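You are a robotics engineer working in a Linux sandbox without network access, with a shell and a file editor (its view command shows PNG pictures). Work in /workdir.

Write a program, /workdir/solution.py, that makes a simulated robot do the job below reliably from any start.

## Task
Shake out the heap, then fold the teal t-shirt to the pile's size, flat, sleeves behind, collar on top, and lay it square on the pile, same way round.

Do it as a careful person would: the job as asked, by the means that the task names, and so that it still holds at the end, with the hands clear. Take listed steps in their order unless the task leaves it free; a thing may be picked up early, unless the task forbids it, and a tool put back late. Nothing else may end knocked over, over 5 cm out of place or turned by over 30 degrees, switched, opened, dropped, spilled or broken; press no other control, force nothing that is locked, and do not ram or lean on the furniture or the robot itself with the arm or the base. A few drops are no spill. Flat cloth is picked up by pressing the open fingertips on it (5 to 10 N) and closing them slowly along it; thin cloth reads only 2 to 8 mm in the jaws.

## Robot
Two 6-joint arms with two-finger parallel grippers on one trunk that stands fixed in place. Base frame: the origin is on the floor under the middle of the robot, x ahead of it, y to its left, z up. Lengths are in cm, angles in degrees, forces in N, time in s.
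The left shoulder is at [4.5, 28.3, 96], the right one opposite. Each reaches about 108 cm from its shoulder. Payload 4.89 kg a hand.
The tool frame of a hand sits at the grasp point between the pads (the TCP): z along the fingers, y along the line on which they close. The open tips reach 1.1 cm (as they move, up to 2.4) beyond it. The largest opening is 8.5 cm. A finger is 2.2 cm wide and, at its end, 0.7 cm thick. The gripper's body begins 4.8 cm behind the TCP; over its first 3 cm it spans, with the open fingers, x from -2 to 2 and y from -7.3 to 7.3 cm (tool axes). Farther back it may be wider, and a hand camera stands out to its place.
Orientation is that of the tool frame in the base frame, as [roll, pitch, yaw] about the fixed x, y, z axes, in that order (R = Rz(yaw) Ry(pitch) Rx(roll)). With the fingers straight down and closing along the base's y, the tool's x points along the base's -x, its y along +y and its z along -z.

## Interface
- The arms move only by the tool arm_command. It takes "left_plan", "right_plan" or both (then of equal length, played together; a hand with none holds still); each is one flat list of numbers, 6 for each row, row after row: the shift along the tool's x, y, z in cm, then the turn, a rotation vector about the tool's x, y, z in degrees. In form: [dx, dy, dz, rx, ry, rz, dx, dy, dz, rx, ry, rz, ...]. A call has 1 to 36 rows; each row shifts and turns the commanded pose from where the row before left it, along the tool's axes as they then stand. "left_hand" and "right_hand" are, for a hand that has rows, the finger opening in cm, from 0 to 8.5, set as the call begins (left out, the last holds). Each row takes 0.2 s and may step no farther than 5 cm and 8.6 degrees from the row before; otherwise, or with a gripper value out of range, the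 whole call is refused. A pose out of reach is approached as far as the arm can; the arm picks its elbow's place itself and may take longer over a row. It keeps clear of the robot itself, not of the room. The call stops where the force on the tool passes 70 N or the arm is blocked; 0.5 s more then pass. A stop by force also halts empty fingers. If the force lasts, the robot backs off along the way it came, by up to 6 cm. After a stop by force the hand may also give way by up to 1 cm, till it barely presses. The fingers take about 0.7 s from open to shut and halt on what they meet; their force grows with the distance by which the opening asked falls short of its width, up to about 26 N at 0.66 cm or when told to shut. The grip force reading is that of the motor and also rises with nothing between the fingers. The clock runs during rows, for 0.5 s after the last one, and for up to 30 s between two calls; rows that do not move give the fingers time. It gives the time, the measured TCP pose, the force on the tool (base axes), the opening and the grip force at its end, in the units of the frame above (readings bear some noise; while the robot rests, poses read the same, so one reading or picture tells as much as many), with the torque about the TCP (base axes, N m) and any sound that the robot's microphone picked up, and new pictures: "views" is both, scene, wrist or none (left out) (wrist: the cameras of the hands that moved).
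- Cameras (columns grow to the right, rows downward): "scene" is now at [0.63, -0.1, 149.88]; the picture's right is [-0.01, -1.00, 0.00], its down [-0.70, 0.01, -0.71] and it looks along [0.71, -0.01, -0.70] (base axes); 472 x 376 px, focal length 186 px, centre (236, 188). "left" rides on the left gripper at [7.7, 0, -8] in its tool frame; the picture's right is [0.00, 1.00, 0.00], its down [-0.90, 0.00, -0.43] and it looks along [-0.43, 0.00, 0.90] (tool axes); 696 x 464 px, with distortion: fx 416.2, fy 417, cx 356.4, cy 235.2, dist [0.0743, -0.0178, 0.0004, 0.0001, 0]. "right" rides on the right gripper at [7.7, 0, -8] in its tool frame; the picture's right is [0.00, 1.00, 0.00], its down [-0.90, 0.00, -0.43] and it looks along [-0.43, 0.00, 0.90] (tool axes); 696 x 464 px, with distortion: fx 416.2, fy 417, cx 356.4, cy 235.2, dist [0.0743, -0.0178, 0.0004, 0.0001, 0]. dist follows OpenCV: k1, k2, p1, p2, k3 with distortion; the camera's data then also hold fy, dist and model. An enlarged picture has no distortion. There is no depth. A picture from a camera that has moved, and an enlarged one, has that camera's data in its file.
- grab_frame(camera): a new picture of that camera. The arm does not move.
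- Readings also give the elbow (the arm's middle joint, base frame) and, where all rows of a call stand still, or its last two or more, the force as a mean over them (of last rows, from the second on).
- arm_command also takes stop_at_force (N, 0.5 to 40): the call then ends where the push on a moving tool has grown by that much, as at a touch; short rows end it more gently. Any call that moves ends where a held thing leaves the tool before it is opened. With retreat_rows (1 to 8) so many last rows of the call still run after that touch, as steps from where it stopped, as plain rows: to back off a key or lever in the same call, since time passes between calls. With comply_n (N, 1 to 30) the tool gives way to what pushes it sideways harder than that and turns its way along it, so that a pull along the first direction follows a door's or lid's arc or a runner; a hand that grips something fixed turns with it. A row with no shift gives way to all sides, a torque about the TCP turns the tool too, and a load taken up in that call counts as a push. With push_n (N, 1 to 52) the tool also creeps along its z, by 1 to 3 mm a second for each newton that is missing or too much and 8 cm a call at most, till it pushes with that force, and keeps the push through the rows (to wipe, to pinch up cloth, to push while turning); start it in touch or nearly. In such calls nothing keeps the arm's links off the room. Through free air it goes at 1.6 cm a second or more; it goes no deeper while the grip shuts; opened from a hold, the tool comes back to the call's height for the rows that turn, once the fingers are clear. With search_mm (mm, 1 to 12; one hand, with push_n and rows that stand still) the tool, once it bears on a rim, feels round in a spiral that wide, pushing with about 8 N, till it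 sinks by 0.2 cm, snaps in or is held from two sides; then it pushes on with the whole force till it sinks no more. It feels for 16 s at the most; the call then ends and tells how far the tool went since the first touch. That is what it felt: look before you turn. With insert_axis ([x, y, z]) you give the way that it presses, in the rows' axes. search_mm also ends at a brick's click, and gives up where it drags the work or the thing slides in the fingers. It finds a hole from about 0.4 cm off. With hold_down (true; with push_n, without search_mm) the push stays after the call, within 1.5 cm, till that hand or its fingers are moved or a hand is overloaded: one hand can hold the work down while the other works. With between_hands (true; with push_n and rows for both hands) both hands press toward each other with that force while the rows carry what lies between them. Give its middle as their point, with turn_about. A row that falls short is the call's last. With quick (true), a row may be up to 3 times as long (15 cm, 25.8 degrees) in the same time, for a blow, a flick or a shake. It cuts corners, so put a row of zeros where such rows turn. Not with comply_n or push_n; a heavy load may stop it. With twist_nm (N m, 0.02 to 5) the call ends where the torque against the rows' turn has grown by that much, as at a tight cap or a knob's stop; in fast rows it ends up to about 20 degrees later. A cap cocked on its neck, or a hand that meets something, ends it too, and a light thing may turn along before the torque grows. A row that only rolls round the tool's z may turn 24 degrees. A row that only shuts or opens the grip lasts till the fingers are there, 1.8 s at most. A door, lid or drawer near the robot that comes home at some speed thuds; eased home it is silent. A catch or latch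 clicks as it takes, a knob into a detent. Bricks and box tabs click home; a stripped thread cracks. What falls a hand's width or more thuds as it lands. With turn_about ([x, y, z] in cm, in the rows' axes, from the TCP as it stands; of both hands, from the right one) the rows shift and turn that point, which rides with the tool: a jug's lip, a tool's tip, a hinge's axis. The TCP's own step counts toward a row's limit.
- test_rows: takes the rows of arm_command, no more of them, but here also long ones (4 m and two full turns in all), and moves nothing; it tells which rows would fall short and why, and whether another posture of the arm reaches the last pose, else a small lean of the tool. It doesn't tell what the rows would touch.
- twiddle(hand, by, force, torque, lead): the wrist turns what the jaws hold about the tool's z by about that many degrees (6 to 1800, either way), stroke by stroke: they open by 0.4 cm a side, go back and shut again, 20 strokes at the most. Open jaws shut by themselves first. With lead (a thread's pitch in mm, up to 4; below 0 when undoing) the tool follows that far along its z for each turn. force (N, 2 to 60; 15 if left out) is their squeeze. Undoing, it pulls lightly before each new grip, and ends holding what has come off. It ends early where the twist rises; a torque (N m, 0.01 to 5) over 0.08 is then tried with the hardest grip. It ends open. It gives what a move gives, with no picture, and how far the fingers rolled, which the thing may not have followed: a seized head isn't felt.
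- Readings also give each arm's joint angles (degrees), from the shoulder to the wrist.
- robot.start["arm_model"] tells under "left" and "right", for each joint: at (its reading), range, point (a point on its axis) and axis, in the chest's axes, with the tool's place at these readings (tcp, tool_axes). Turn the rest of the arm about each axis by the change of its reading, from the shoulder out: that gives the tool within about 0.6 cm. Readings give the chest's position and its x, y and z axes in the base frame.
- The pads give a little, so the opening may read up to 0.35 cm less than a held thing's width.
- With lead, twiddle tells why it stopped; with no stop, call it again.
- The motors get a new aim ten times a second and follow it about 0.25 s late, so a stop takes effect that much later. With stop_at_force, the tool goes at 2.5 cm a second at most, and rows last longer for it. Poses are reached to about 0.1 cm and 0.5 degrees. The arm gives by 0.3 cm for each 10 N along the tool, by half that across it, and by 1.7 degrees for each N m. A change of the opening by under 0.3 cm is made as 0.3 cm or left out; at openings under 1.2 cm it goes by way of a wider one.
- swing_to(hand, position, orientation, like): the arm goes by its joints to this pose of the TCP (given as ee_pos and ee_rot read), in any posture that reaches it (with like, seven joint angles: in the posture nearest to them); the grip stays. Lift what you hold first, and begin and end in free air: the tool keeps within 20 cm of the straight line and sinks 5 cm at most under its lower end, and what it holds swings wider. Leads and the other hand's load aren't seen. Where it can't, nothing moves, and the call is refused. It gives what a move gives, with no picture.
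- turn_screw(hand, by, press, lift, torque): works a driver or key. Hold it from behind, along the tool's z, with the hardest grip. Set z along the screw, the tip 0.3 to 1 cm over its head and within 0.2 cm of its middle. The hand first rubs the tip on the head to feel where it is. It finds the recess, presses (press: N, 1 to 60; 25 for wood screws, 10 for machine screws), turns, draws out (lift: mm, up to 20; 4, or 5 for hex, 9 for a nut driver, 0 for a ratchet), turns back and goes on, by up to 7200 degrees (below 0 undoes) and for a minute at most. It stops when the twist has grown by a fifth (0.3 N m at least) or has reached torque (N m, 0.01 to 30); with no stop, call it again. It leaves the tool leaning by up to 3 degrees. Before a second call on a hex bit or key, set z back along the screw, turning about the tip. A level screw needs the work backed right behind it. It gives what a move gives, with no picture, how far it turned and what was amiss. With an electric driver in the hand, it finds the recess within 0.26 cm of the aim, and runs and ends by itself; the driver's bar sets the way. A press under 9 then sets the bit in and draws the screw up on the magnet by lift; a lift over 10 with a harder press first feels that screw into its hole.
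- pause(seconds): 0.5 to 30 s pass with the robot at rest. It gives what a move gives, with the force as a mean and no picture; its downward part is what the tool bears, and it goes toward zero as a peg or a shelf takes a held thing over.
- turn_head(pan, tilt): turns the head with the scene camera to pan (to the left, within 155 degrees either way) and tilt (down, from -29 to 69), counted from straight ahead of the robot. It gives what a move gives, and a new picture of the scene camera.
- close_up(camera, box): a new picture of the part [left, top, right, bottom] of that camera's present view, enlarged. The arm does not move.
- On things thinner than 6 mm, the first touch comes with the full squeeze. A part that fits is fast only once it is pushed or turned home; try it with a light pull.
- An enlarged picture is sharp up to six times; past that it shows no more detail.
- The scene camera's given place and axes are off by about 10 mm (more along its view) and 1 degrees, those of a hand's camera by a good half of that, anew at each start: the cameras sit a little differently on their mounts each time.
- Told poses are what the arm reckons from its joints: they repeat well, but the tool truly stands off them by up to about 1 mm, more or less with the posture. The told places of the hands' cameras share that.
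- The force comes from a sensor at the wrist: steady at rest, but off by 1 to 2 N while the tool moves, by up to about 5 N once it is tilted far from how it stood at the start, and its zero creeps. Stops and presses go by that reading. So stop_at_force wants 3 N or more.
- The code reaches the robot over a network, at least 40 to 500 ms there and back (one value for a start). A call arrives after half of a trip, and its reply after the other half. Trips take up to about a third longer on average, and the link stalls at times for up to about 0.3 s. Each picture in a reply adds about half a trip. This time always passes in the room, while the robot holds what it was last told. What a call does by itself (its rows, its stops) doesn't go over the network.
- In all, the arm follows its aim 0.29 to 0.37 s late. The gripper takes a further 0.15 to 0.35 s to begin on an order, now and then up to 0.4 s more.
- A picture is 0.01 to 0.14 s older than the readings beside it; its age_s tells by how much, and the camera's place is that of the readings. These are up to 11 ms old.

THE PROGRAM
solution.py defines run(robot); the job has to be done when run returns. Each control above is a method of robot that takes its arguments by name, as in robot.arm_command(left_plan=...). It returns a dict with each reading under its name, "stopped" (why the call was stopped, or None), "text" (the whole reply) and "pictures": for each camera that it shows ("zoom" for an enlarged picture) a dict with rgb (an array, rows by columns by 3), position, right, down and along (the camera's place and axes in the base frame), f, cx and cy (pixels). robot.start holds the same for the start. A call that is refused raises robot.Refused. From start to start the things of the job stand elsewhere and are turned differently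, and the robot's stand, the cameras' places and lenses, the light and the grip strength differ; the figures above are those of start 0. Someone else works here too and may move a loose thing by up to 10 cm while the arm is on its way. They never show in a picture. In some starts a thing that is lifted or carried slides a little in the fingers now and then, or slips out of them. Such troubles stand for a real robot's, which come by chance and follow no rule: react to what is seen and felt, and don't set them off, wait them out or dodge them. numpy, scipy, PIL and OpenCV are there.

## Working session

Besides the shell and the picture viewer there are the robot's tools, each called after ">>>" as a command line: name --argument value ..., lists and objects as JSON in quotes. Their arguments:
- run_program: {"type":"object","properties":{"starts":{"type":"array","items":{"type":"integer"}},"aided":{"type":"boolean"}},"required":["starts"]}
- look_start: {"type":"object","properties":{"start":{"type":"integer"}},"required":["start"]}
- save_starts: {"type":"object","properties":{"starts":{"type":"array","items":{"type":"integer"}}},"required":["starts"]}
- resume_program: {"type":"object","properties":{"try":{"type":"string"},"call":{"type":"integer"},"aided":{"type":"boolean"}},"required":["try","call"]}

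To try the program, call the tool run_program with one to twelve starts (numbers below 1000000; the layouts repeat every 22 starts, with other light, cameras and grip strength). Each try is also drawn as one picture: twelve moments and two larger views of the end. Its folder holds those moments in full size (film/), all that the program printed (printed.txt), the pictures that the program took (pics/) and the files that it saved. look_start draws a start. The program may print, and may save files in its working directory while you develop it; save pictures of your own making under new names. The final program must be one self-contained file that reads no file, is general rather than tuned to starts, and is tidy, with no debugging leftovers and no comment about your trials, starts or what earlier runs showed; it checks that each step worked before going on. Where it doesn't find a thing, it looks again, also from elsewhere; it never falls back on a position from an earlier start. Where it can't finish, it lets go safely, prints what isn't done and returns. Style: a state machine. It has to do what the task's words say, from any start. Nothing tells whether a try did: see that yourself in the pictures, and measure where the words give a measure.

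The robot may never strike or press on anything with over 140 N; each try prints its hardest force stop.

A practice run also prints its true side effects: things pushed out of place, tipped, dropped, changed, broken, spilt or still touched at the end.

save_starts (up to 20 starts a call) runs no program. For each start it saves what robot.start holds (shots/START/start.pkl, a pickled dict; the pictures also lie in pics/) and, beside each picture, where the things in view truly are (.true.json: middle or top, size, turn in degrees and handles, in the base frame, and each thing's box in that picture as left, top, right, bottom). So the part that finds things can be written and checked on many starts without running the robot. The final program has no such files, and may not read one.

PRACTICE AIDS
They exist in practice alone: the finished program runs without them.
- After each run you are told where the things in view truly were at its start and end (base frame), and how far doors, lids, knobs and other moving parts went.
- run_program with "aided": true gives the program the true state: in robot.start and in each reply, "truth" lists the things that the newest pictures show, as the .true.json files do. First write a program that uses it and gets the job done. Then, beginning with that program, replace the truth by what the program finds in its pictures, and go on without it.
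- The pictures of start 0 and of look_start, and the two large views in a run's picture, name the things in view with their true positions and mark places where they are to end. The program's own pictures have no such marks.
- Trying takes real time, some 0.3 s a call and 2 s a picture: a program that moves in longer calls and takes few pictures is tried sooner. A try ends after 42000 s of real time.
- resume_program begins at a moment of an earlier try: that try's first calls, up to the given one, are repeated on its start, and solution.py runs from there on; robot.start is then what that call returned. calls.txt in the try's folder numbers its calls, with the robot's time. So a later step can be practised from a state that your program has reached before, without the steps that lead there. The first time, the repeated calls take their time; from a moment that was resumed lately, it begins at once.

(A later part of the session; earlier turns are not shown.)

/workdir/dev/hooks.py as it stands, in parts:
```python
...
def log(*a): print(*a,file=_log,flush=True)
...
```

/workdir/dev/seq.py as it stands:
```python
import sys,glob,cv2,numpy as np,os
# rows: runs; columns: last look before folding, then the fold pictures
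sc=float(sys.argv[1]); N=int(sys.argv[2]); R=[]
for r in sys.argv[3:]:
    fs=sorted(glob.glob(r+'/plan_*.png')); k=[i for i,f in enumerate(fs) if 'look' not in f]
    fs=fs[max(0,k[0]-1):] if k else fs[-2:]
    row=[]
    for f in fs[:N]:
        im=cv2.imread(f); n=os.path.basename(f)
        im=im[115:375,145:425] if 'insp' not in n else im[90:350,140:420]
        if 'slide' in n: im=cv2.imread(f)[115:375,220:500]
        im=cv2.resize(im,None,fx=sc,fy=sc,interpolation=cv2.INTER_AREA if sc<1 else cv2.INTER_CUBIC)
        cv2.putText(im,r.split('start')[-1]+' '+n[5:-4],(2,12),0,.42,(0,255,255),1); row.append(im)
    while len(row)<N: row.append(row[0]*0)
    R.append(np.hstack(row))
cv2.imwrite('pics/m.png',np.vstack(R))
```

View /workdir/pics/m.png

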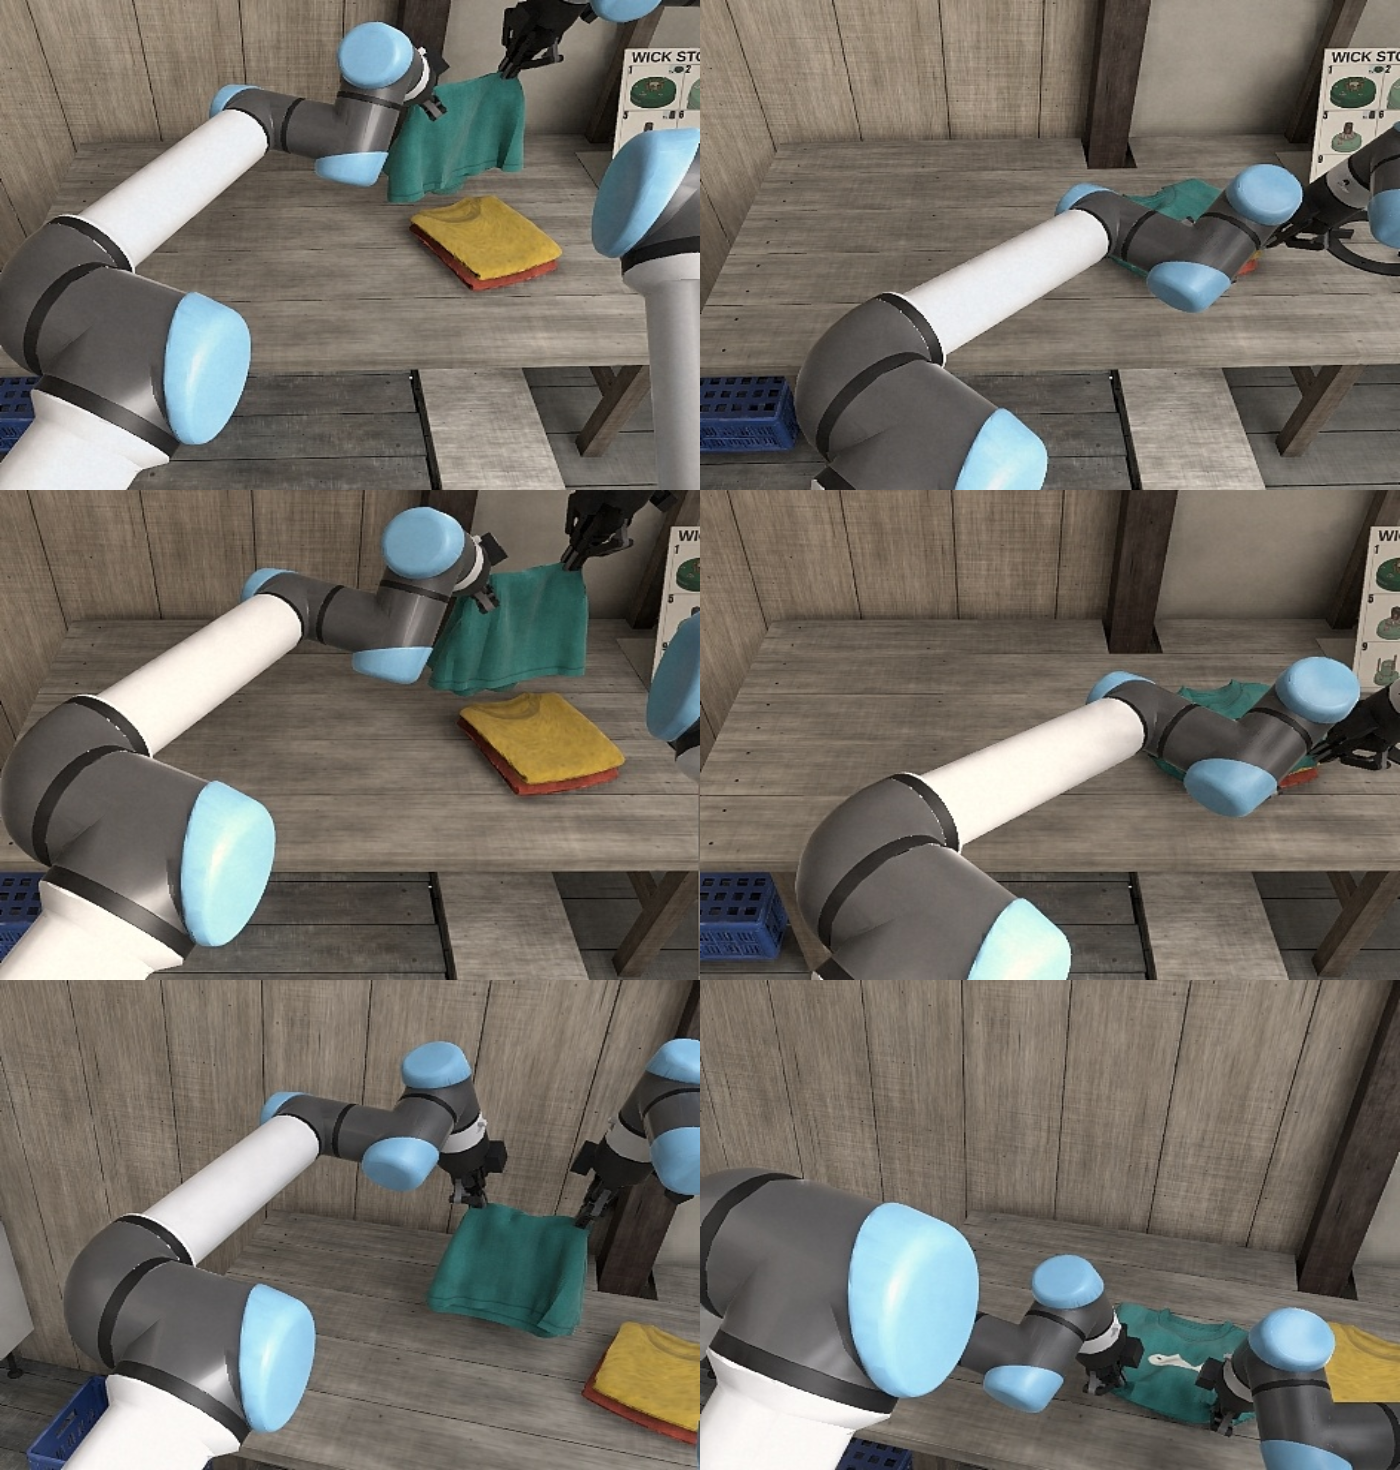

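View /workdir/runs/017_start0/film.png

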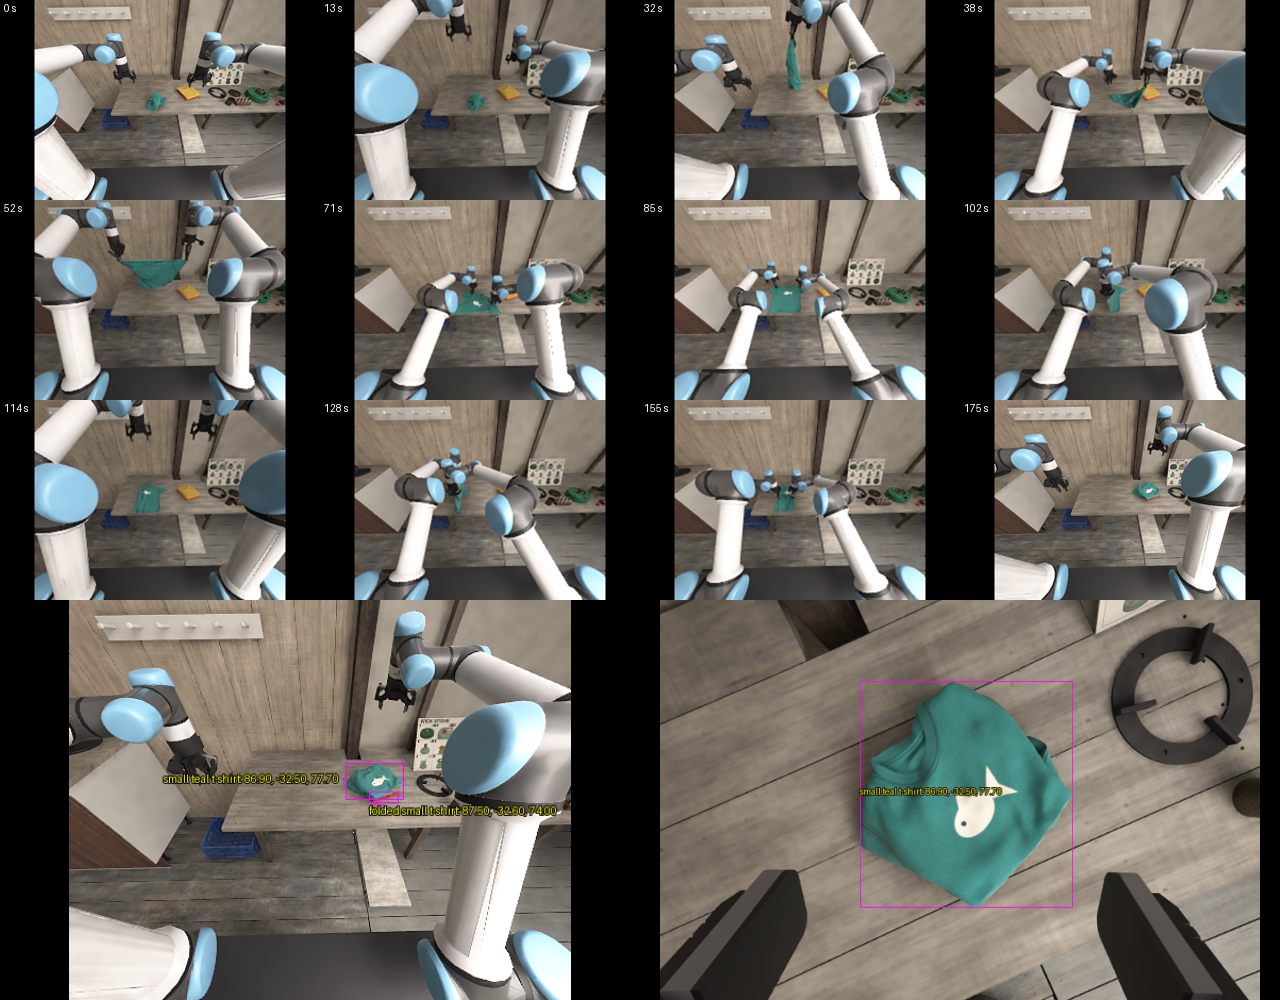

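```bash
cd /workdir; for r in 1 7 11 6; do echo "--- $r"; awk '/===== (slide|nudge)/{p=1} p' runs/017_start$r/log.txt | cut -c1-230 | grep -v "^BOX\|^PILE" | head -48; done
```

```text
--- 1
===== slide_on_pile
[90] t=210.8 real=1 l:[  75.6   10.7  127.9 -171.7   24.8    3.7] w8.52 f[0.3, 0.5, 0.4] r:[ 75.6 -29.  128.  156.5  22.9 -10. ] w8.52 f[0.3, 0.2, -0.3] 
[91] grab_frame {'camera': 'left'} {'own_corners': [[93.4, 11.9, 73.7], [87.9, -13.3, 73.2], [91.5, -7.1, 73.1], [92.7, 1.4, 73.4]], 'neck': [99.3, -3.5, 73.2], 'lies_open': 0.4, 'top_z': 77.1}
SEE area 582 print True
[92] t=215.0 real=2 l:[ 76.8 -10.2  83.1   2.9  27.9   1.4] w2.96 f[0.1, 0.3, 0.9] r:[ 95.3 -12.1  83.    3.1   8.    0.5] w3.04 f[0.6, 0.1, 0.8] 
[93] t=216.6 real=5 l:[ 76.9 -10.1  74.9   2.8  27.9   1.5] w2.96 f[0.5, -0.5, 0.7] r:[ 95.4 -12.2  75.    2.9   6.2   0.5] w3.04 f[0.5, 0.0, 0.9] 
[94] t=218.0 real=13 l:[ 77.2 -10.1  74.4   2.8  27.9   1.4] w2.96 f[-0.2, -0.4, 0.6] r:[ 95.6 -12.2  74.3   2.9   6.1   0.5] w3.04 f[0.2, -0.1, 1.0] 
[95] t=221.6 real=43 l:[ 77.6 -10.1  73.9   2.9  28.    1.4] w0.32 f[-2.2, 0.2, 8.0] r:[ 95.7 -12.1  73.5   2.9   6.3   0.5] w0.27 f[-1.1, -0.1, 5.8] 
[96] t=226.8 real=80 l:[ 77.7 -32.1  78.  -18.6  16.2 -23.2] w0.32 f[1.6, 0.3, -0.2] r:[ 94.2 -40.8  78.1 -18.5   5.6  -1.9] w0.27 f[0.3, 1.1, 2.5] 
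[97] close_up {'camera': 'scene', 'box': [150, 105, 350, 245]} {'own_corners': [[88.7, -6.5, 73.3], [81.6, -22.1, 73.8], [94.1, -27.7, 77.3], [90.2, -19.4, 73.3]], 'neck': [98.9, -32.6, 77.3], 'lies_open': 0.41, 'top_z': 79.8}
[98] t=229.3 real=24 l:[ 77.7 -32.1  78.  -18.6  16.3 -23.2] w3.49 f[1.0, 0.3, -0.4] r:[ 94.2 -40.8  78.  -18.4   5.6  -1.9] w3.49 f[0.1, 0.1, 0.8] 
[99] t=231.1 real=15 l:[ 74.4 -27.4  88.6 -18.6  16.3 -23.3] w3.52 f[1.6, 0.2, 0.1] r:[ 93.  -40.4  90.  -18.4   5.7  -1.9] w3.49 f[0.1, -0.1, 1.1] 
===== inspect
[100] t=234.1 real=2 l:[ 54.   35.9 105.1   0.1   0.1  -0.2] w3.52 f[0.0, 0.2, -0.5] 
[101] t=237.2 real=2 r:[ 88.  -27.4 115.1 158.   22.9  -9.2] w8.52 f[0.2, -0.1, -0.5] 
[102] grab_frame {'camera': 'right'} {'own_corners': [[88.7, -6.4, 73.3], [81.7, -22.1, 73.6], [94.1, -27.7, 77.3], [90.2, -19.4, 73.2]], 'neck': [99.1, -32.1, 77.3], 'lies_open': 0.42, 'top_z': 79.6}
OFF [-1.9  3.4] -12.0
===== nudge
[103] t=240.8 real=2 r:[ 91.1 -33.5  86.7  10.8  -0.1  -0. ] w2.99 f[0.0, 0.1, 0.3] 
[104] t=242.4 real=4 r:[ 91.2 -33.4  78.6  10.8   0.   -0. ] w2.99 f[-0.4, -0.4, 0.4] 
[105] t=243.8 real=11 r:[ 91.2 -33.4  78.1  10.8   0.   -0. ] w2.99 f[-0.2, -0.2, 1.1] 
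[106] t=249.8 real=82 r:[ 91.2 -33.3  77.7  10.8   0.   -0. ] w0.2 f[-0.5, -0.1, 7.1] 
[107] t=251.7 real=21 r:[ 93.7 -36.7  77.9  22.9   0.   -0.1] w0.09 f[-0.4, 0.5, 1.3] 
[108] close_up {'camera': 'scene', 'box': [150, 105, 350, 245]} {'own_corners': [[88.7, -6.4, 73.2], [81.7, -22.1, 73.7], [94.4, -28.3, 77.3], [90.1, -19.5, 73.2]], 'neck': [99.6, -32.5, 77.3], 'lies_open': 0.41, 'top_z': 80.3}
[109] t=254.3 real=18 r:[ 93.7 -36.7  77.9  23.3   0.1  -0.2] w3.49 f[0.2, 0.7, 0.9] 
[110] t=256.0 real=10 r:[ 93.7 -36.7  89.9  23.3   0.1  -0.2] w3.49 f[0.0, -0.4, -0.1] 
===== inspect
[111] t=257.5 real=1 l:[ 54.   36.1 105.    0.1  -0.1   0.4] w3.52 f[0.6, -1.2, -0.5] 
[112] t=260.1 real=1 r:[ 87.8 -27.4 115.  158.   23.1  -9.3] w8.52 f[0.6, 1.1, 0.0] 
[113] grab_frame {'camera': 'right'} {'own_corners': [[88.7, -6.4, 73.3], [81.7, -22.1, 73.6], [94.4, -28.3, 77.3], [90.1, -19.5, 73.2]], 'neck': [99.6, -32.5, 77.3], 'lies_open': 0.42, 'top_z': 80.3}
OFF [-1.  3.] -11.5
===== nudge
[114] t=263.7 real=2 r:[ 90.2 -33.   86.7  -0.7   0.2  -0.1] w2.99 f[0.4, 0.1, 0.1] 
[115] t=265.3 real=3 r:[ 90.1 -32.9  78.7  -0.6   0.2  -0.1] w2.99 f[0.2, -0.3, 1.0] 
[116] t=266.8 real=11 r:[ 90.1 -32.9  78.2  -0.6   0.2  -0.1] w2.99 f[-0.1, 0.6, 1.9] 
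[117] t=272.9 real=73 r:[ 90.1 -33.   77.7  -0.6   0.1  -0.2] w0.41 f[1.4, 1.0, 7.2] 
[118] t=274.7 real=24 r:[ 91.6 -36.   77.8  11.1  -0.2   0.6] w0.36 f[-0.8, 2.1, 2.2] 
[119] close_up {'camera': 'scene', 'box': [150, 105, 350, 245]} {'own_corners': [[88.6, -6.5, 73.2], [81.7, -22.1, 73.7], [94.6, -28.8, 77.2], [90.2, -19.8, 73.3]], 'neck': [99.8, -33.0, 77.3], 'lies_open': 0.38, 'top_z': 80.3}
[120] t=276.9 real=20 r:[ 91.6 -36.   77.8  11.    0.   -0. ] w3.55 f[0.0, 0.4, 0.8] 
[121] t=278.6 real=13 r:[ 91.6 -36.1  89.8  11.    0.   -0. ] w3.55 f[0.0, 0.0, 0.2] 
===== inspect
[122] t=280.0 real=1 l:[ 54.   36.  105.   -0.4   0.1  -0.1] w3.52 f[0.7, -0.2, -0.4] 
[123] t=282.9 real=1 r:[ 87.9 -27.5 115.1 158.3  23.3  -9.1] w8.52 f[-0.6, 0.0, 0.4] 
[124] grab_frame {'camera': 'right'} {'own_corners': [[88.6, -6.5, 73.2], [81.7, -22.1, 73.6], [94.6, -28.8, 77.3], [90.1, -19.9, 73.1]], 'neck': [99.8, -33.1, 77.3], 'lies_open': 0.39, 'top_z': 80.2}
OFF [-0.1  2.6] -12.0
--- 7
===== slide_on_pile
[90] t=212.8 real=2 l:[  75.6   10.7  127.9 -171.4   24.5    3.8] w8.53 f[0.3, -0.2, 1.4] r:[ 75.5 -29.1 128.  156.7  23.1  -9.9] w8.53 f[-0.3, 0.1, -0.2] 
[91] grab_frame {'camera': 'left'} {'own_corners': [[84.6, 11.2, 73.2], [78.6, -13.8, 73.2], [83.6, -7.7, 73.3], [86.1, 4.2, 73.4]], 'neck': [90.0, -5.1, 73.2], 'lies_open': 0.41, 'top_z': 77.2}
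SEE area 599 print True
[92] t=217.1 real=2 l:[67.5 -8.8 83.  -7.6 27.9 -3.8] w3.0 f[0.1, 1.2, 1.1] r:[ 84.2 -14.2  82.9  -7.8  -0.2   0.2] w3.04 f[-0.1, -0.6, -0.4] 
[93] t=218.9 real=5 l:[67.5 -8.5 74.8 -7.7 27.5 -4. ] w3.0 f[-0.3, 0.9, 1.3] r:[ 84.1 -14.4  74.9  -7.8   0.1  -0.1] w3.04 f[-0.1, -0.1, 0.4] 
[94] t=220.4 real=14 l:[67.5 -8.5 74.6 -7.7 27.5 -4. ] w3.0 f[-0.3, 0.8, 1.6] r:[ 84.2 -14.4  74.3  -7.8   0.2  -0.1] w3.04 f[-0.3, 0.0, 0.5] 
[95] t=225.0 real=60 l:[68.1 -8.6 73.7 -7.7 27.6 -4. ] w0.4 f[-1.7, 1.1, 5.3] r:[ 84.2 -14.3  73.4  -7.7   0.2   0.2] w0.4 f[-1.6, -0.9, 7.6] 
[96] t=230.1 real=78 l:[ 67.6 -31.9  78.2 -20.3  11.5 -20.3] w0.36 f[0.5, 2.5, -1.1] r:[ 82.6 -41.3  78.2 -20.4  -0.2  -0.5] w0.4 f[0.2, 0.6, -0.2] 
[97] close_up {'camera': 'scene', 'box': [150, 105, 350, 245]} {'own_corners': [[80.2, -8.7, 73.2], [72.1, -18.7, 74.4], [83.4, -34.2, 77.2], [82.6, -16.7, 73.5]], 'neck': [88.4, -32.4, 77.3], 'lies_open': 0.42, 'top_z': 80.2}
[98] t=232.8 real=25 l:[ 67.6 -31.9  78.1 -20.3  11.5 -20.3] w3.49 f[0.1, 1.6, -1.1] r:[ 82.6 -41.2  78.2 -20.3   0.1  -0.1] w3.53 f[-0.2, 0.1, -0.4] 
[99] t=234.5 real=13 l:[ 65.2 -27.8  89.1 -20.2  11.5 -20.3] w3.49 f[0.2, 1.4, -1.0] r:[ 82.6 -41.2  90.2 -20.3   0.1  -0.1] w3.53 f[-0.5, -0.6, -0.8] 
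===== inspect
[100] t=237.5 real=2 l:[ 54.1  35.9 105.1  -0.1   0.3   0.1] w3.49 f[0.0, -0.5, 0.0] 
[101] t=240.6 real=2 r:[ 77.8 -26.4 114.9 159.   23.2  -9.1] w8.53 f[0.2, 0.1, 0.3] 
[102] grab_frame {'camera': 'right'} {'own_corners': [[80.2, -8.7, 73.2], [72.1, -18.7, 74.0], [83.4, -34.2, 77.2], [82.6, -16.6, 73.5]], 'neck': [88.6, -32.2, 77.3], 'lies_open': 0.44, 'top_z': 80.0}
OFF [-2.3  0.9] 12.0
===== nudge
[103] t=244.2 real=2 r:[ 83.6 -30.6  86.8  47.    0.1   0.1] w3.04 f[-0.3, -0.3, -0.1] 
[104] t=245.9 real=1 r:[ 83.6 -30.5  78.7  47.    0.1   0.1] w3.04 f[0.0, -0.4, 0.3] 
[105] t=247.5 real=5 r:[ 83.6 -30.5  78.1  47.    0.1   0.1] w3.04 f[0.2, 0.1, -0.2] 
[106] t=249.2 real=4 r:[ 83.6 -30.5  78.1  47.    0.1   0.1] w0.0 f[0.1, 0.4, -0.3] 
[107] t=251.1 real=4 r:[ 83.6 -30.5  78.1  47.    0.1   0.1] w3.49 f[0.0, 0.0, -0.2] 
[108] t=252.7 real=4 r:[ 83.5 -30.6  78.7  47.5  -0.3  -0.5] w3.49 f[-0.2, -0.2, -0.1] 
[109] t=254.2 real=6 r:[ 83.5 -30.6  78.   47.5  -0.3  -0.5] w3.49 f[0.2, -0.4, -0.4] 
[110] t=255.9 real=8 r:[ 83.6 -30.6  77.9  47.5  -0.3  -0.5] w0.0 f[0.1, -0.3, 0.1] 
[111] t=257.9 real=13 r:[ 83.6 -30.6  77.9  47.5  -0.3  -0.5] w3.99 f[-0.2, -0.4, -0.1] 
[112] t=259.4 real=3 r:[ 83.6 -30.5  78.8  47.    0.1   0.1] w3.99 f[0.1, -0.5, 0.1] 
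[113] t=260.9 real=5 r:[ 83.6 -30.5  78.   47.    0.1   0.1] w3.99 f[0.2, -0.6, 0.4] 
[114] t=262.9 real=11 r:[ 83.6 -30.5  77.7  47.    0.1   0.1] w0.0 f[0.2, -0.1, 0.6] 
TROUBLE the right hand does not hold the cloth
--- 11
===== slide_on_pile
[116] t=251.3 real=1 l:[  75.6   10.4  128.  -171.7   24.6    4.1] w8.53 f[0.8, -0.2, -0.6] r:[ 75.6 -28.9 128.  156.9  23.1 -10. ] w8.47 f[0.5, 0.0, -0.5] 
[117] grab_frame {'camera': 'left'} {'own_corners': [[84.8, -2.3, 73.2], [82.5, -27.3, 73.2], [86.6, -21.9, 73.1], [86.9, -10.4, 73.5]], 'neck': [92.5, -15.1, 73.2], 'lies_open': 0.39, 'top_z': 77.8}
SEE area 578 print True
[118] t=255.2 real=2 l:[ 70.2 -22.9  82.8  -4.4  28.1  -2.1] w2.99 f[1.4, 0.0, -0.4] r:[ 87.1 -27.5  82.7  -4.2  -0.1   0.1] w3.04 f[-0.8, 0.7, 0.3] 
[119] t=256.8 real=4 l:[ 70.1 -22.8  74.7  -4.3  28.1  -2.5] w2.99 f[1.0, -0.3, -0.1] r:[ 87.3 -27.5  74.7  -4.1  -0.1   0.1] w3.04 f[0.2, 0.7, 0.1] 
[120] t=258.1 real=9 l:[ 70.3 -22.8  74.2  -4.3  28.1  -2.5] w2.99 f[1.1, -0.2, 0.4] r:[ 87.3 -27.6  74.1  -4.1  -0.1   0.1] w3.04 f[-0.1, 0.5, 0.3] 
[121] t=264.0 real=68 l:[ 70.8 -22.9  73.7  -4.3  28.3  -2.7] w0.23 f[-0.6, -0.7, 7.2] r:[ 87.3 -27.5  73.4  -4.1  -0.1   0.1] w0.43 f[-0.5, 1.2, 6.9] 
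[122] t=268.4 real=45 l:[ 72.6 -42.2  77.7  -7.2  30.7 -31.4] w0.23 f[1.6, 0.3, -0.1] r:[ 89.3 -48.   78.2  -7.6   0.1  -0.2] w0.41 f[-0.2, 1.5, 1.0] 
[123] close_up {'camera': 'scene', 'box': [150, 105, 350, 245]} {'own_corners': [[79.2, -16.9, 73.2], [81.7, -32.3, 73.2], [89.4, -38.9, 77.2], [85.4, -25.8, 73.6]], 'neck': [93.3, -35.5, 76.8], 'lies_open': 0.39, 'top_z': 80.1}
[124] t=270.6 real=18 l:[ 72.6 -42.2  77.9  -7.3  30.8 -31.5] w3.57 f[1.4, -0.2, 2.3] r:[ 89.3 -48.   78.2  -7.6   0.1  -0.2] w3.51 f[-0.2, 1.1, 0.8] 
[125] t=272.3 real=8 l:[ 66.8 -36.2  86.3  -7.3  30.7 -31.5] w3.57 f[2.1, -0.4, -0.7] r:[ 89.2 -48.   90.1  -7.6   0.1  -0.2] w3.51 f[0.1, 1.0, 0.4] 
===== inspect
[126] t=275.2 real=2 l:[ 54.2  36.  104.8  -0.1  -0.   -0.2] w3.57 f[0.0, -0.3, 0.3] 
[127] t=278.0 real=1 r:[ 80.7 -39.4 114.7 148.8  21.6 -12.8] w8.53 f[-0.3, 0.2, -0.9] 
[128] grab_frame {'camera': 'right'} {'own_corners': [[79.2, -16.9, 73.2], [82.1, -32.1, 73.1], [89.9, -39.0, 77.3], [85.4, -25.7, 73.6]], 'neck': [93.7, -35.0, 76.4], 'lies_open': 0.4, 'top_z': 79.6}
OFF [-1.4  6.7] 12.0
===== nudge
[129] t=281.3 real=1 r:[ 82.8 -40.7  86.8   4.5  -0.2  -0.1] w3.04 f[-0.5, -0.4, 0.7] 
[130] t=282.9 real=3 r:[ 82.9 -40.7  78.7   4.5  -0.2  -0.1] w3.04 f[-0.9, -0.1, 0.5] 
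[131] t=284.2 real=9 r:[ 82.9 -40.7  78.1   4.5  -0.1  -0.1] w3.04 f[-0.8, 0.0, 0.7] 
[132] t=290.1 real=69 r:[ 83.  -40.6  77.5   4.5   0.1  -0.1] w0.35 f[0.4, 0.7, 7.8] 
[133] t=292.3 real=29 r:[ 82.1 -47.5  77.9  -7.5   0.    0.2] w0.32 f[-0.4, 1.9, 1.2] 
[134] close_up {'camera': 'scene', 'box': [150, 105, 350, 245]} {'own_corners': [[78.2, -18.9, 73.2], [82.0, -32.8, 73.2], [88.7, -44.8, 77.2], [85.3, -27.8, 73.5]], 'neck': [92.7, -40.6, 77.3], 'lies_open': 0.4, 'top_z': 80.1}
[135] t=294.4 real=19 r:[ 82.1 -47.5  77.9  -7.5   0.    0.2] w3.51 f[-0.5, 1.4, 1.1] 
[136] t=295.9 real=10 r:[ 82.1 -47.5  89.8  -7.5   0.1   0.1] w3.51 f[-0.4, 0.4, 0.2] 
===== inspect
[137] t=297.3 real=1 l:[ 54.   36.  104.6  -0.1  -0.   -0. ] w3.57 f[0.4, -0.3, 0.5] 
[138] t=300.0 real=1 r:[ 80.7 -39.3 114.7 148.9  21.4 -12.9] w8.53 f[0.0, 0.2, 0.1] 
[139] grab_frame {'camera': 'right'} {'own_corners': [[78.2, -18.9, 73.2], [82.0, -32.8, 73.1], [88.7, -45.0, 77.2], [85.3, -27.8, 73.6]], 'neck': [92.7, -41.0, 77.3], 'lies_open': 0.41, 'top_z': 80.3}
OFF [-1.3  2.5] 12.0
===== nudge
[140] t=303.2 real=1 r:[ 84.3 -44.8  86.8  19.   -0.   -0.2] w3.04 f[-0.3, 0.2, 1.3] 
[141] t=304.9 real=4 r:[ 84.2 -44.7  78.7  18.7  -0.1   0.1] w3.04 f[-0.3, 0.1, 1.1] 
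[142] t=306.2 real=5 r:[ 84.2 -44.7  78.2  18.7  -0.1   0.1] w3.04 f[-0.8, 0.3, 0.9] 
[143] t=309.4 real=25 r:[ 84.2 -44.7  77.5  18.7  -0.1  -0. ] w0.0 f[-1.3, 0.3, 6.8] 
[144] t=311.9 real=25 r:[ 84.2 -44.7  77.6  18.7  -0.1   0.1] w3.48 f[-0.6, 1.1, 1.4] 
[145] t=313.3 real=10 r:[ 84.3 -44.7  78.3  18.7  -0.1   0.1] w3.48 f[-0.9, 0.3, 0.7] 
[146] t=314.7 real=10 r:[ 84.3 -44.7  77.8  18.7  -0.1   0.1] w3.48 f[-0.4, 0.3, 0.3] 
[147] t=316.9 real=21 r:[ 84.3 -44.6  77.6  18.7  -0.1  -0. ] w0.2 f[-1.8, 0.6, 8.2] 
[148] t=318.6 real=19 r:[ 83.8 -47.6  77.9   7.    0.4   0.2] w0.2 f[-0.7, 2.2, 1.0] 
[149] close_up {'camera': 'scene', 'box': [150, 105, 350, 245]} {'own_corners': [[78.2, -18.9, 73.2], [82.0, -32.8, 73.2], [88.9, -45.8, 77.2], [85.4, -27.9, 73.7]], 'neck': [92.6, -42.1, 77.3], 'lies_open': 0.39, 'top_z': 80.2}
[150] t=320.8 real=18 r:[ 83.8 -47.6  77.8   7.    0.4   0.2] w3.48 f[-1.2, 1.2, 0.5] 
[151] t=322.3 real=10 r:[ 83.7 -47.6  89.8   7.    0.4   0.2] w3.51 f[-0.9, 0.4, -0.2] 
===== inspect
[152] t=323.6 real=1 l:[ 54.   36.  104.7  -0.1  -0.   -0. ] w3.57 f[0.1, -0.2, 0.1] 
[153] t=326.4 real=1 r:[ 80.9 -39.4 114.8 149.1  21.2 -13.3] w8.53 f[0.0, -0.4, -0.4] 
[154] grab_frame {'camera': 'right'} {'own_corners': [[78.2, -18.9, 73.2], [82.0, -32.8, 73.1], [88.9, -45.9, 77.2], [85.4, -28.0, 73.5]], 'neck': [92.7, -42.2, 77.3], 'lies_open': 0.41, 'top_z': 80.3}
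--- 6
===== nudge
[94] t=177.3 real=1 r:[ 79.4 -37.   87.   49.9   0.1   0.2] w3.0 f[0.2, 0.2, -0.4] 
[95] t=178.6 real=1 r:[ 79.5 -37.   79.1  49.4  -0.3  -0.2] w3.0 f[-0.1, 0.6, -0.1] 
[96] t=179.7 real=6 r:[ 79.5 -37.   78.4  49.4  -0.3  -0.3] w3.0 f[-0.1, 0.6, 0.3] 
[97] t=181.1 real=9 r:[ 79.5 -37.   78.2  49.4  -0.3  -0.3] w0.0 f[-0.5, 1.1, -0.3] 
[98] t=182.4 real=10 r:[ 79.5 -37.   78.2  49.4  -0.3  -0.3] w3.48 f[-0.7, 1.1, -0.2] 
[99] t=183.5 real=8 r:[ 79.5 -37.   79.1  49.9   0.3   0.2] w3.48 f[0.1, 1.2, -0.4] 
[100] t=184.6 real=6 r:[ 79.5 -37.   78.3  49.9   0.2   0.2] w3.48 f[-0.6, 0.1, -0.3] 
[101] t=185.8 real=5 r:[ 79.5 -37.   78.3  49.9   0.2   0.2] w0.0 f[-0.8, 0.3, -0.4] 
[102] t=187.5 real=8 r:[ 79.5 -37.   78.3  49.9   0.2   0.2] w4.0 f[-0.5, 0.1, -0.9] 
[103] t=188.6 real=2 r:[ 79.5 -37.   79.   49.4   0.2  -0.3] w4.0 f[-1.0, 0.1, 0.1] 
[104] t=189.7 real=4 r:[ 79.5 -37.   78.3  49.4   0.2  -0.3] w4.0 f[-0.2, 0.5, -0.3] 
[105] t=191.1 real=10 r:[ 79.5 -37.   78.   49.4   0.2  -0.3] w0.0 f[0.3, 0.4, 0.1] 
TROUBLE the right hand does not hold the cloth
```

```bash
cd /workdir; cat dev/t7.py; python3 dev/t7.py; awk '/def fold_side/,/def let_go/' dev/main_014.py
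```

```text
import sys,numpy as np
sys.path.insert(0,'dev'); from main import *
for z in (74,78.5,85,97):
    out=[]
    for lean in (0,15,30,40,50,60,70,80):
        best=(0,0)
        for dl in range(-40,41,10):
            lo,hi=60,130
            for _ in range(20):
                d=(lo+hi)/2; xy=ARM_ROOT['left'][:2]+d*direction(-50)
                q=pose(xy,z,0,lean*direction(-50+dl))
                if spare_reach('left',q)>0.6: lo=d
                else: hi=d
            best=max(best,(round(lo,1),dl))
        out.append(f'{lean}:{best[0]}({best[1]})')
    print(z,*out)
import glob,re,ast
P={}
for f in glob.glob('runs/01[34]_start*/log.txt'):
    for l in open(f):
        m=re.match(r'PILE \S+ \S+ \[ *(\S+) +(\S+) *\] (\S+)',l)
        if m: P[int(f.split('start')[1].split('/')[0])]=[float(x) for x in m.groups()]
for k in sorted(P):
    F=Frame(P[k][:2],P[k][2]); d=lambda p:round(float(np.linalg.norm(F.world(p)-ARM_ROOT['left'][:2])),1)
    print(k,P[k],'centre',d((0,0)),'near-right',d((-9,-7)),'near-mid',d((-9,-2)),'near-left',d((-10,7)),'far-left',d((10,7)),'right far-right',round(float(np.linalg.norm(F.world((7,-7))-ARM_ROOT['right'][:2])),1))
74 0:91.8(40) 15:98.5(0) 30:103.9(0) 40:106.4(0) 50:107.9(0) 60:108.3(0) 70:107.4(0) 80:105.4(0)
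78.5 0:91.5(40) 15:98.3(0) 30:104.0(0) 40:106.7(0) 50:108.5(0) 60:109.1(0) 70:108.6(0) 80:106.8(0)
85 0:90.5(40) 15:97.6(0) 30:103.7(0) 40:106.7(0) 50:108.8(0) 60:109.9(0) 70:109.7(0) 80:108.4(0)
97 0:87.2(40) 15:94.9(0) 30:101.7(0) 40:105.4(0) 50:108.2(0) 60:109.9(0) 70:110.5(0) 80:109.9(0)
0 [87.7, -32.8, 25.3] centre 110.8 near-right 114.4 near-mid 109.6 near-left 100.7 far-left 108.7 right far-right 91.2
1 [90.2, -28.4, -18.4] centre 109.8 near-right 104.4 near-mid 102.2 near-left 97.9 far-left 116.9 right far-right 88.8
2 [80.2, -31.3, 18.5] centre 104.3 near-right 107.1 near-mid 102.4 near-left 93.7 far-left 103.3 right far-right 83.3
3 [77.5, -40.0, 2.6] centre 108.8 near-right 109.3 near-mid 105.1 near-left 97.2 far-left 110.2 right far-right 78.9
4 [82.7, -25.3, 8.2] centre 102.0 near-right 102.1 near-mid 98.0 near-left 90.3 far-left 103.9 right far-right 85.3
5 [85.9, -32.4, -17.0] centre 109.2 near-right 104.6 near-mid 102.1 near-left 97.1 far-left 115.6 right far-right 84.6
6 [81.3, -38.4, -22.8] centre 110.2 near-right 105.3 near-mid 102.9 near-left 98.2 far-left 116.9 right far-right 79.2
7 [80.1, -27.3, -20.5] centre 101.5 near-right 96.3 near-mid 94.1 near-left 89.6 far-left 108.5 right far-right 78.4
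8 [85.4, -36.2, 19.5] centre 111.4 near-right 114.3 near-mid 109.7 near-left 100.9 far-left 110.2 right far-right 88.3
9 [85.9, -31.1, 11.4] centre 108.3 near-right 109.2 near-mid 104.9 near-left 96.8 far-left 109.2 right far-right 88.3
10 [82.4, -38.2, -3.4] centre 110.8 near-right 109.5 near-mid 105.8 near-left 98.7 far-left 113.9 right far-right 83.1
11 [82.9, -40.7, -7.2] centre 112.9 near-right 111.1 near-mid 107.6 near-left 100.8 far-left 116.7 right far-right 83.2
12 [79.3, -33.9, -9.0] centre 105.5 near-right 103.1 near-mid 99.8 near-left 93.3 far-left 109.9 right far-right 79.1
13 [78.3, -32.3, 15.6] centre 103.7 near-right 106.1 near-mid 101.5 near-left 92.9 far-left 103.0 right far-right 81.1
14 [90.0, -35.6, -8.0] centre 114.4 near-right 111.5 near-mid 108.3 near-left 102.2 far-left 119.1 right far-right 90.0
15 [83.1, -41.4, 11.3] centre 113.6 near-right 115.4 near-mid 110.9 near-left 102.5 far-left 113.5 right far-right 85.5
16 [81.0, -38.1, -14.1] centre 109.7 near-right 106.5 near-mid 103.5 near-left 97.5 far-left 114.9 right far-right 80.2
17 [79.0, -39.6, -15.6] centre 109.5 near-right 106.2 near-mid 103.2 near-left 97.3 far-left 114.7 right far-right 78.1
18 [86.3, -30.1, -21.1] centre 107.9 near-right 102.5 near-mid 100.3 near-left 96.1 far-left 115.2 right far-right 84.4
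19 [84.8, -24.5, 4.4] centre 103.1 near-right 102.2 near-mid 98.4 near-left 91.1 far-left 106.0 right far-right 87.0
20 [90.4, -27.0, 25.0] centre 109.0 near-right 112.0 near-mid 107.3 near-left 98.5 far-left 107.7 right far-right 94.4
21 [89.0, -25.3, -11.9] centre 106.9 near-right 102.6 near-mid 99.9 near-left 94.8 far-left 113.1 right far-right 88.8
    def fold_side(self, side):
        """Turns one side over onto the back, by its sleeve and its corner of the hem."""
        frame = self.frame
        top, bottom = frame.world(self.crease(side))
        out = direction(heading(top - bottom) + 90 * side)
        sleeve = direction(frame.angle + side * 122)
        cuff = self.shape.inside(frame.world(CUFF * [1, side]), sleeve)
        hem = self.shape.inside(frame.world((HEM_CORNER + [0, -3]) * [1, side]), -frame.ahead)
        hem = self.shape.inside(hem + 0.5 * frame.ahead, out)
        far, near = HANDS[::side]
        grips = {far: pinch_pose(far, cuff, self.table, heading(out)),
                 near: pinch_pose(near, hem, self.table, heading(out))}
        droop = max(0, (frame.world(CUFF * [1, side]) - INSET * sleeve - cuff) @ out)
        self.fold(grips, top, out, 3.2, 0.3, {far: TILT * out, near: 18 * frame.ahead + NEAR_TILT * out},
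                  {far: droop * out, near: 0 * out})
        self.park(near)

    def fold_first_side(self):
        self.fold_side(-1)
        misfit, self.frame = self.see_shirt(0.6).fit(FLANK[1])
        outermost = -self.frame.local(self.shape.rim)[:, 1].min()
        if misfit > 0.9 or abs(outermost - self.pile_size[1] / 2) > 2:
            raise Trouble("the first side did not fold as it should")
        return self.fold_second_side

    def fold_second_side(self):
        self.fold_side(1)
        self.frame, length, width = self.see_shirt(0.8).box(self.frame.angle)
        if length < 37 or abs(width - self.pile_size[1]) > 2.5:
            raise Trouble("the second side did not fold as it should")
        return self.fold_hem_up

    def fold_hem_up(self):
        """Turns the lower half of the strip over onto the upper half."""
        frame, rim = self.frame, self.frame.local(self.shape.rim)
        lower = rim[rim[:, 0] < rim[:, 0].min() + 5]
        edges = lower[:, 1].max() - 2.2, lower[:, 1].min() + 2.2
        points = [self.shape.inside(frame.world((rim[:, 0].min(), y)), -frame.ahead) for y in edges]
        grips = {hand: pinch_pose(hand, points[i], self.table, frame.angle, points[1 - i])
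                 for i, hand in enumerate(HANDS)}
        self.fold(grips, frame.world((rim[:, 0].max() - self.pile_size[0] - 0.3, 0)), -frame.ahead, 3.6, 0.8,
                  dict.fromkeys(HANDS, np.zeros(2)))
        self.frame, *size = self.see_shirt(1.2).box(frame.angle)
        if abs(np.subtract(size, self.pile_size)).max() > 2.5:
            raise Trouble("the folded shirt has not the pile's size")
        return self.lay_on_pile

    def lay_on_pile(self):
        """Lifts the packet by its folded end, turns its front up and draws it onto the pile."""
        arms, frame = self.arms, self.frame
        self.see_pile()
        rim = frame.local(self.shape.rim)
        length = np.ptp(rim[:, 0])
        point = frame.world((rim[:, 0].min() + INSET + 0.6, 0))
        grip = pinch_pose("right", point, self.table, frame.angle)
        self.park("left")
        arms.pinch({"right": grip}, 2.0)
        hang = length - INSET - 0.6 - BITE / 2
        turn = wrap(self.pile.angle - frame.angle)
        yaw = min(grip[3] + turn + np.array([-180, 180]), key=abs)
        lean = Frame((0, 0), yaw - grip[3]).world(grip[4:])
        end = length / 2 - hang

        def over(back, height):
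            return pose(self.pile.world((end + back, 0)), self.pile_top + height, yaw, lean)

        lifted = pose(point + 8 * frame.ahead, self.pile_top + hang + 5, grip[3], grip[4:])
        arms.carry({"right": [raised(grip, 5), lifted, over(hang + 4, hang + 5)]}, step=3, rest=2)
        arms.carry({"right": [over(hang + 4, hang), over(hang - 2, hang - 2), over(5, 4), over(0, 1.5)]}, step=2)
        arms.release(["right"])
        return self.inspect

    def inspect(self):
        self.arms.move({"right": [self.overhead("right", self.pile.origin, self.table + 38)]},
                       quick=True, rest=1, opening=8.5)
        self.shape = find_shirt(self.picture("right"), self.pile_top + 1)
        self.frame, *size = self.shape.box(self.pile.angle)
        return None

    def let_go(self):
```

```bash
cd /workdir; python3 - <<'E'
import re,glob
for f in sorted(glob.glob('runs/01[3-7]_start*/log.txt')):
    st=''; out=[]; prev=None
    for l in open(f):
        if l.startswith('====='): st=l.split()[1]; prev=None; continue
        if not l.startswith('[') or ' t=' not in l: continue
        m=re.findall(r'([lr]):\[([^\]]*)\] w(\S+) f\[([^\]]*)\]',l)
        w=[float(x[2]) for x in m]
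        if prev and len(prev)==len(w) and min(prev)>2.5 and max(w)<2.5 and st.startswith(('fold','lay_on','slide')):
            out.append(st.replace('fold_','')[:7]+':'+'/'.join(f"{x[2]}@{float(x[1].split()[2])-73:.1f}" for x in m))
        prev=w
    if out: print(f.split('/')[1],*out)
E
```

```text
014_start10 first_s:0.29@0.2/0.32@0.4 second_:0.4@0.3/0.4@0.3 hem_up:0.4@0.5/0.4@0.6 lay_on_:0.25@0.6
014_start11 first_s:0.35@0.2/0.41@0.2 second_:0.32@0.2/0.35@0.2 hem_up:0.35@0.4/0.49@0.5 lay_on_:0.17@0.8
014_start12 first_s:0.36@0.2/0.23@0.3 second_:0.2@0.1/0.32@0.3 hem_up:0.36@0.5/0.36@0.6 lay_on_:0.0@0.5
014_start13 first_s:0.28@0.2/0.6@0.4 second_:0.4@0.3/0.36@0.2 hem_up:0.48@0.5/0.48@0.6 lay_on_:0.32@0.8
014_start15 first_s:0.28@0.3/0.31@0.2 second_:0.43@0.3/0.19@0.2 hem_up:0.25@0.5/0.25@0.5 lay_on_:0.4@0.6
014_start16 first_s:0.0@0.2/0.44@0.3
014_start18 first_s:0.37@0.2/0.33@0.3 second_:0.3@0.3/0.44@0.3 hem_up:0.22@0.6/0.3@0.5 lay_on_:0.41@0.6
014_start19 first_s:0.28@0.1/0.69@0.2 second_:0.44@0.2/0.44@0.2 hem_up:0.23@0.5/0.53@0.6 lay_on_:0.37@0.8
014_start20 first_s:0.35@0.3/0.24@0.3 second_:0.41@0.4/0.41@0.2 hem_up:0.43@0.6/0.51@0.6 lay_on_:0.19@1.0
014_start21 first_s:0.32@0.3/0.32@0.3 second_:0.32@0.5/0.36@0.3 hem_up:0.36@0.6/0.44@0.6 lay_on_:0.36@0.7
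017_start0 left_si:0.36@0.3/0.36@0.2 right_s:0.4@0.5/0.32@0.3 in_half:0.32@0.6/0.44@0.5
017_start1 left_si:0.44@0.2/0.48@0.3 right_s:0.36@0.4/0.27@0.3 in_half:0.36@0.5/0.32@0.6 slide_o:0.32@0.9/0.27@0.5
017_start11 left_si:0.41@0.2/0.32@0.2 right_s:0.29@0.5/0.29@0.2 in_half:0.29@0.4/0.29@0.5 slide_o:0.23@0.7/0.43@0.4
017_start3 left_si:0.4@0.2/0.4@0.2
017_start4 left_si:0.3@0.3/0.3@0.3
017_start6 left_si:0.36@0.3/0.4@0.3 right_s:0.32@0.5/0.28@0.3 in_half:0.32@0.5/0.32@0.6
017_start7 left_si:0.4@0.2/0.32@0.4 right_s:0.36@0.3/0.32@0.4 in_half:0.21@0.4/0.21@0.6 slide_o:0.4@0.7/0.4@0.4
017_start8 left_si:0.4@0.3/0.44@0.2 right_s:0.35@0.6/0.35@0.2 in_half:0.24@0.5/0.4@0.6
017_start9 left_si:0.35@0.3/0.33@0.2
```

```bash
cd /workdir; ls runs/014_start10 runs/014_start13; python3 dev/seq.py 1.0 5 runs/014_start{10,11,13,15,18,20}
```

```text
runs/014_start10:
calls.txt
film.png
log.txt
plan_01_look.png
plan_02_look.png
plan_03_look.png
plan_04_look.png
plan_05_fold_first_side.png
plan_06_fold_second_side.png
plan_07_fold_hem_up.png
plan_08_end.png
printed.txt
solution.py

runs/014_start13:
calls.txt
film.png
log.txt
plan_01_look.png
plan_02_look.png
plan_03_look.png
plan_04_look.png
plan_05_fold_first_side.png
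plan_06_fold_second_side.png
plan_07_fold_hem_up.png
plan_08_end.png
printed.txt
solution.py
```

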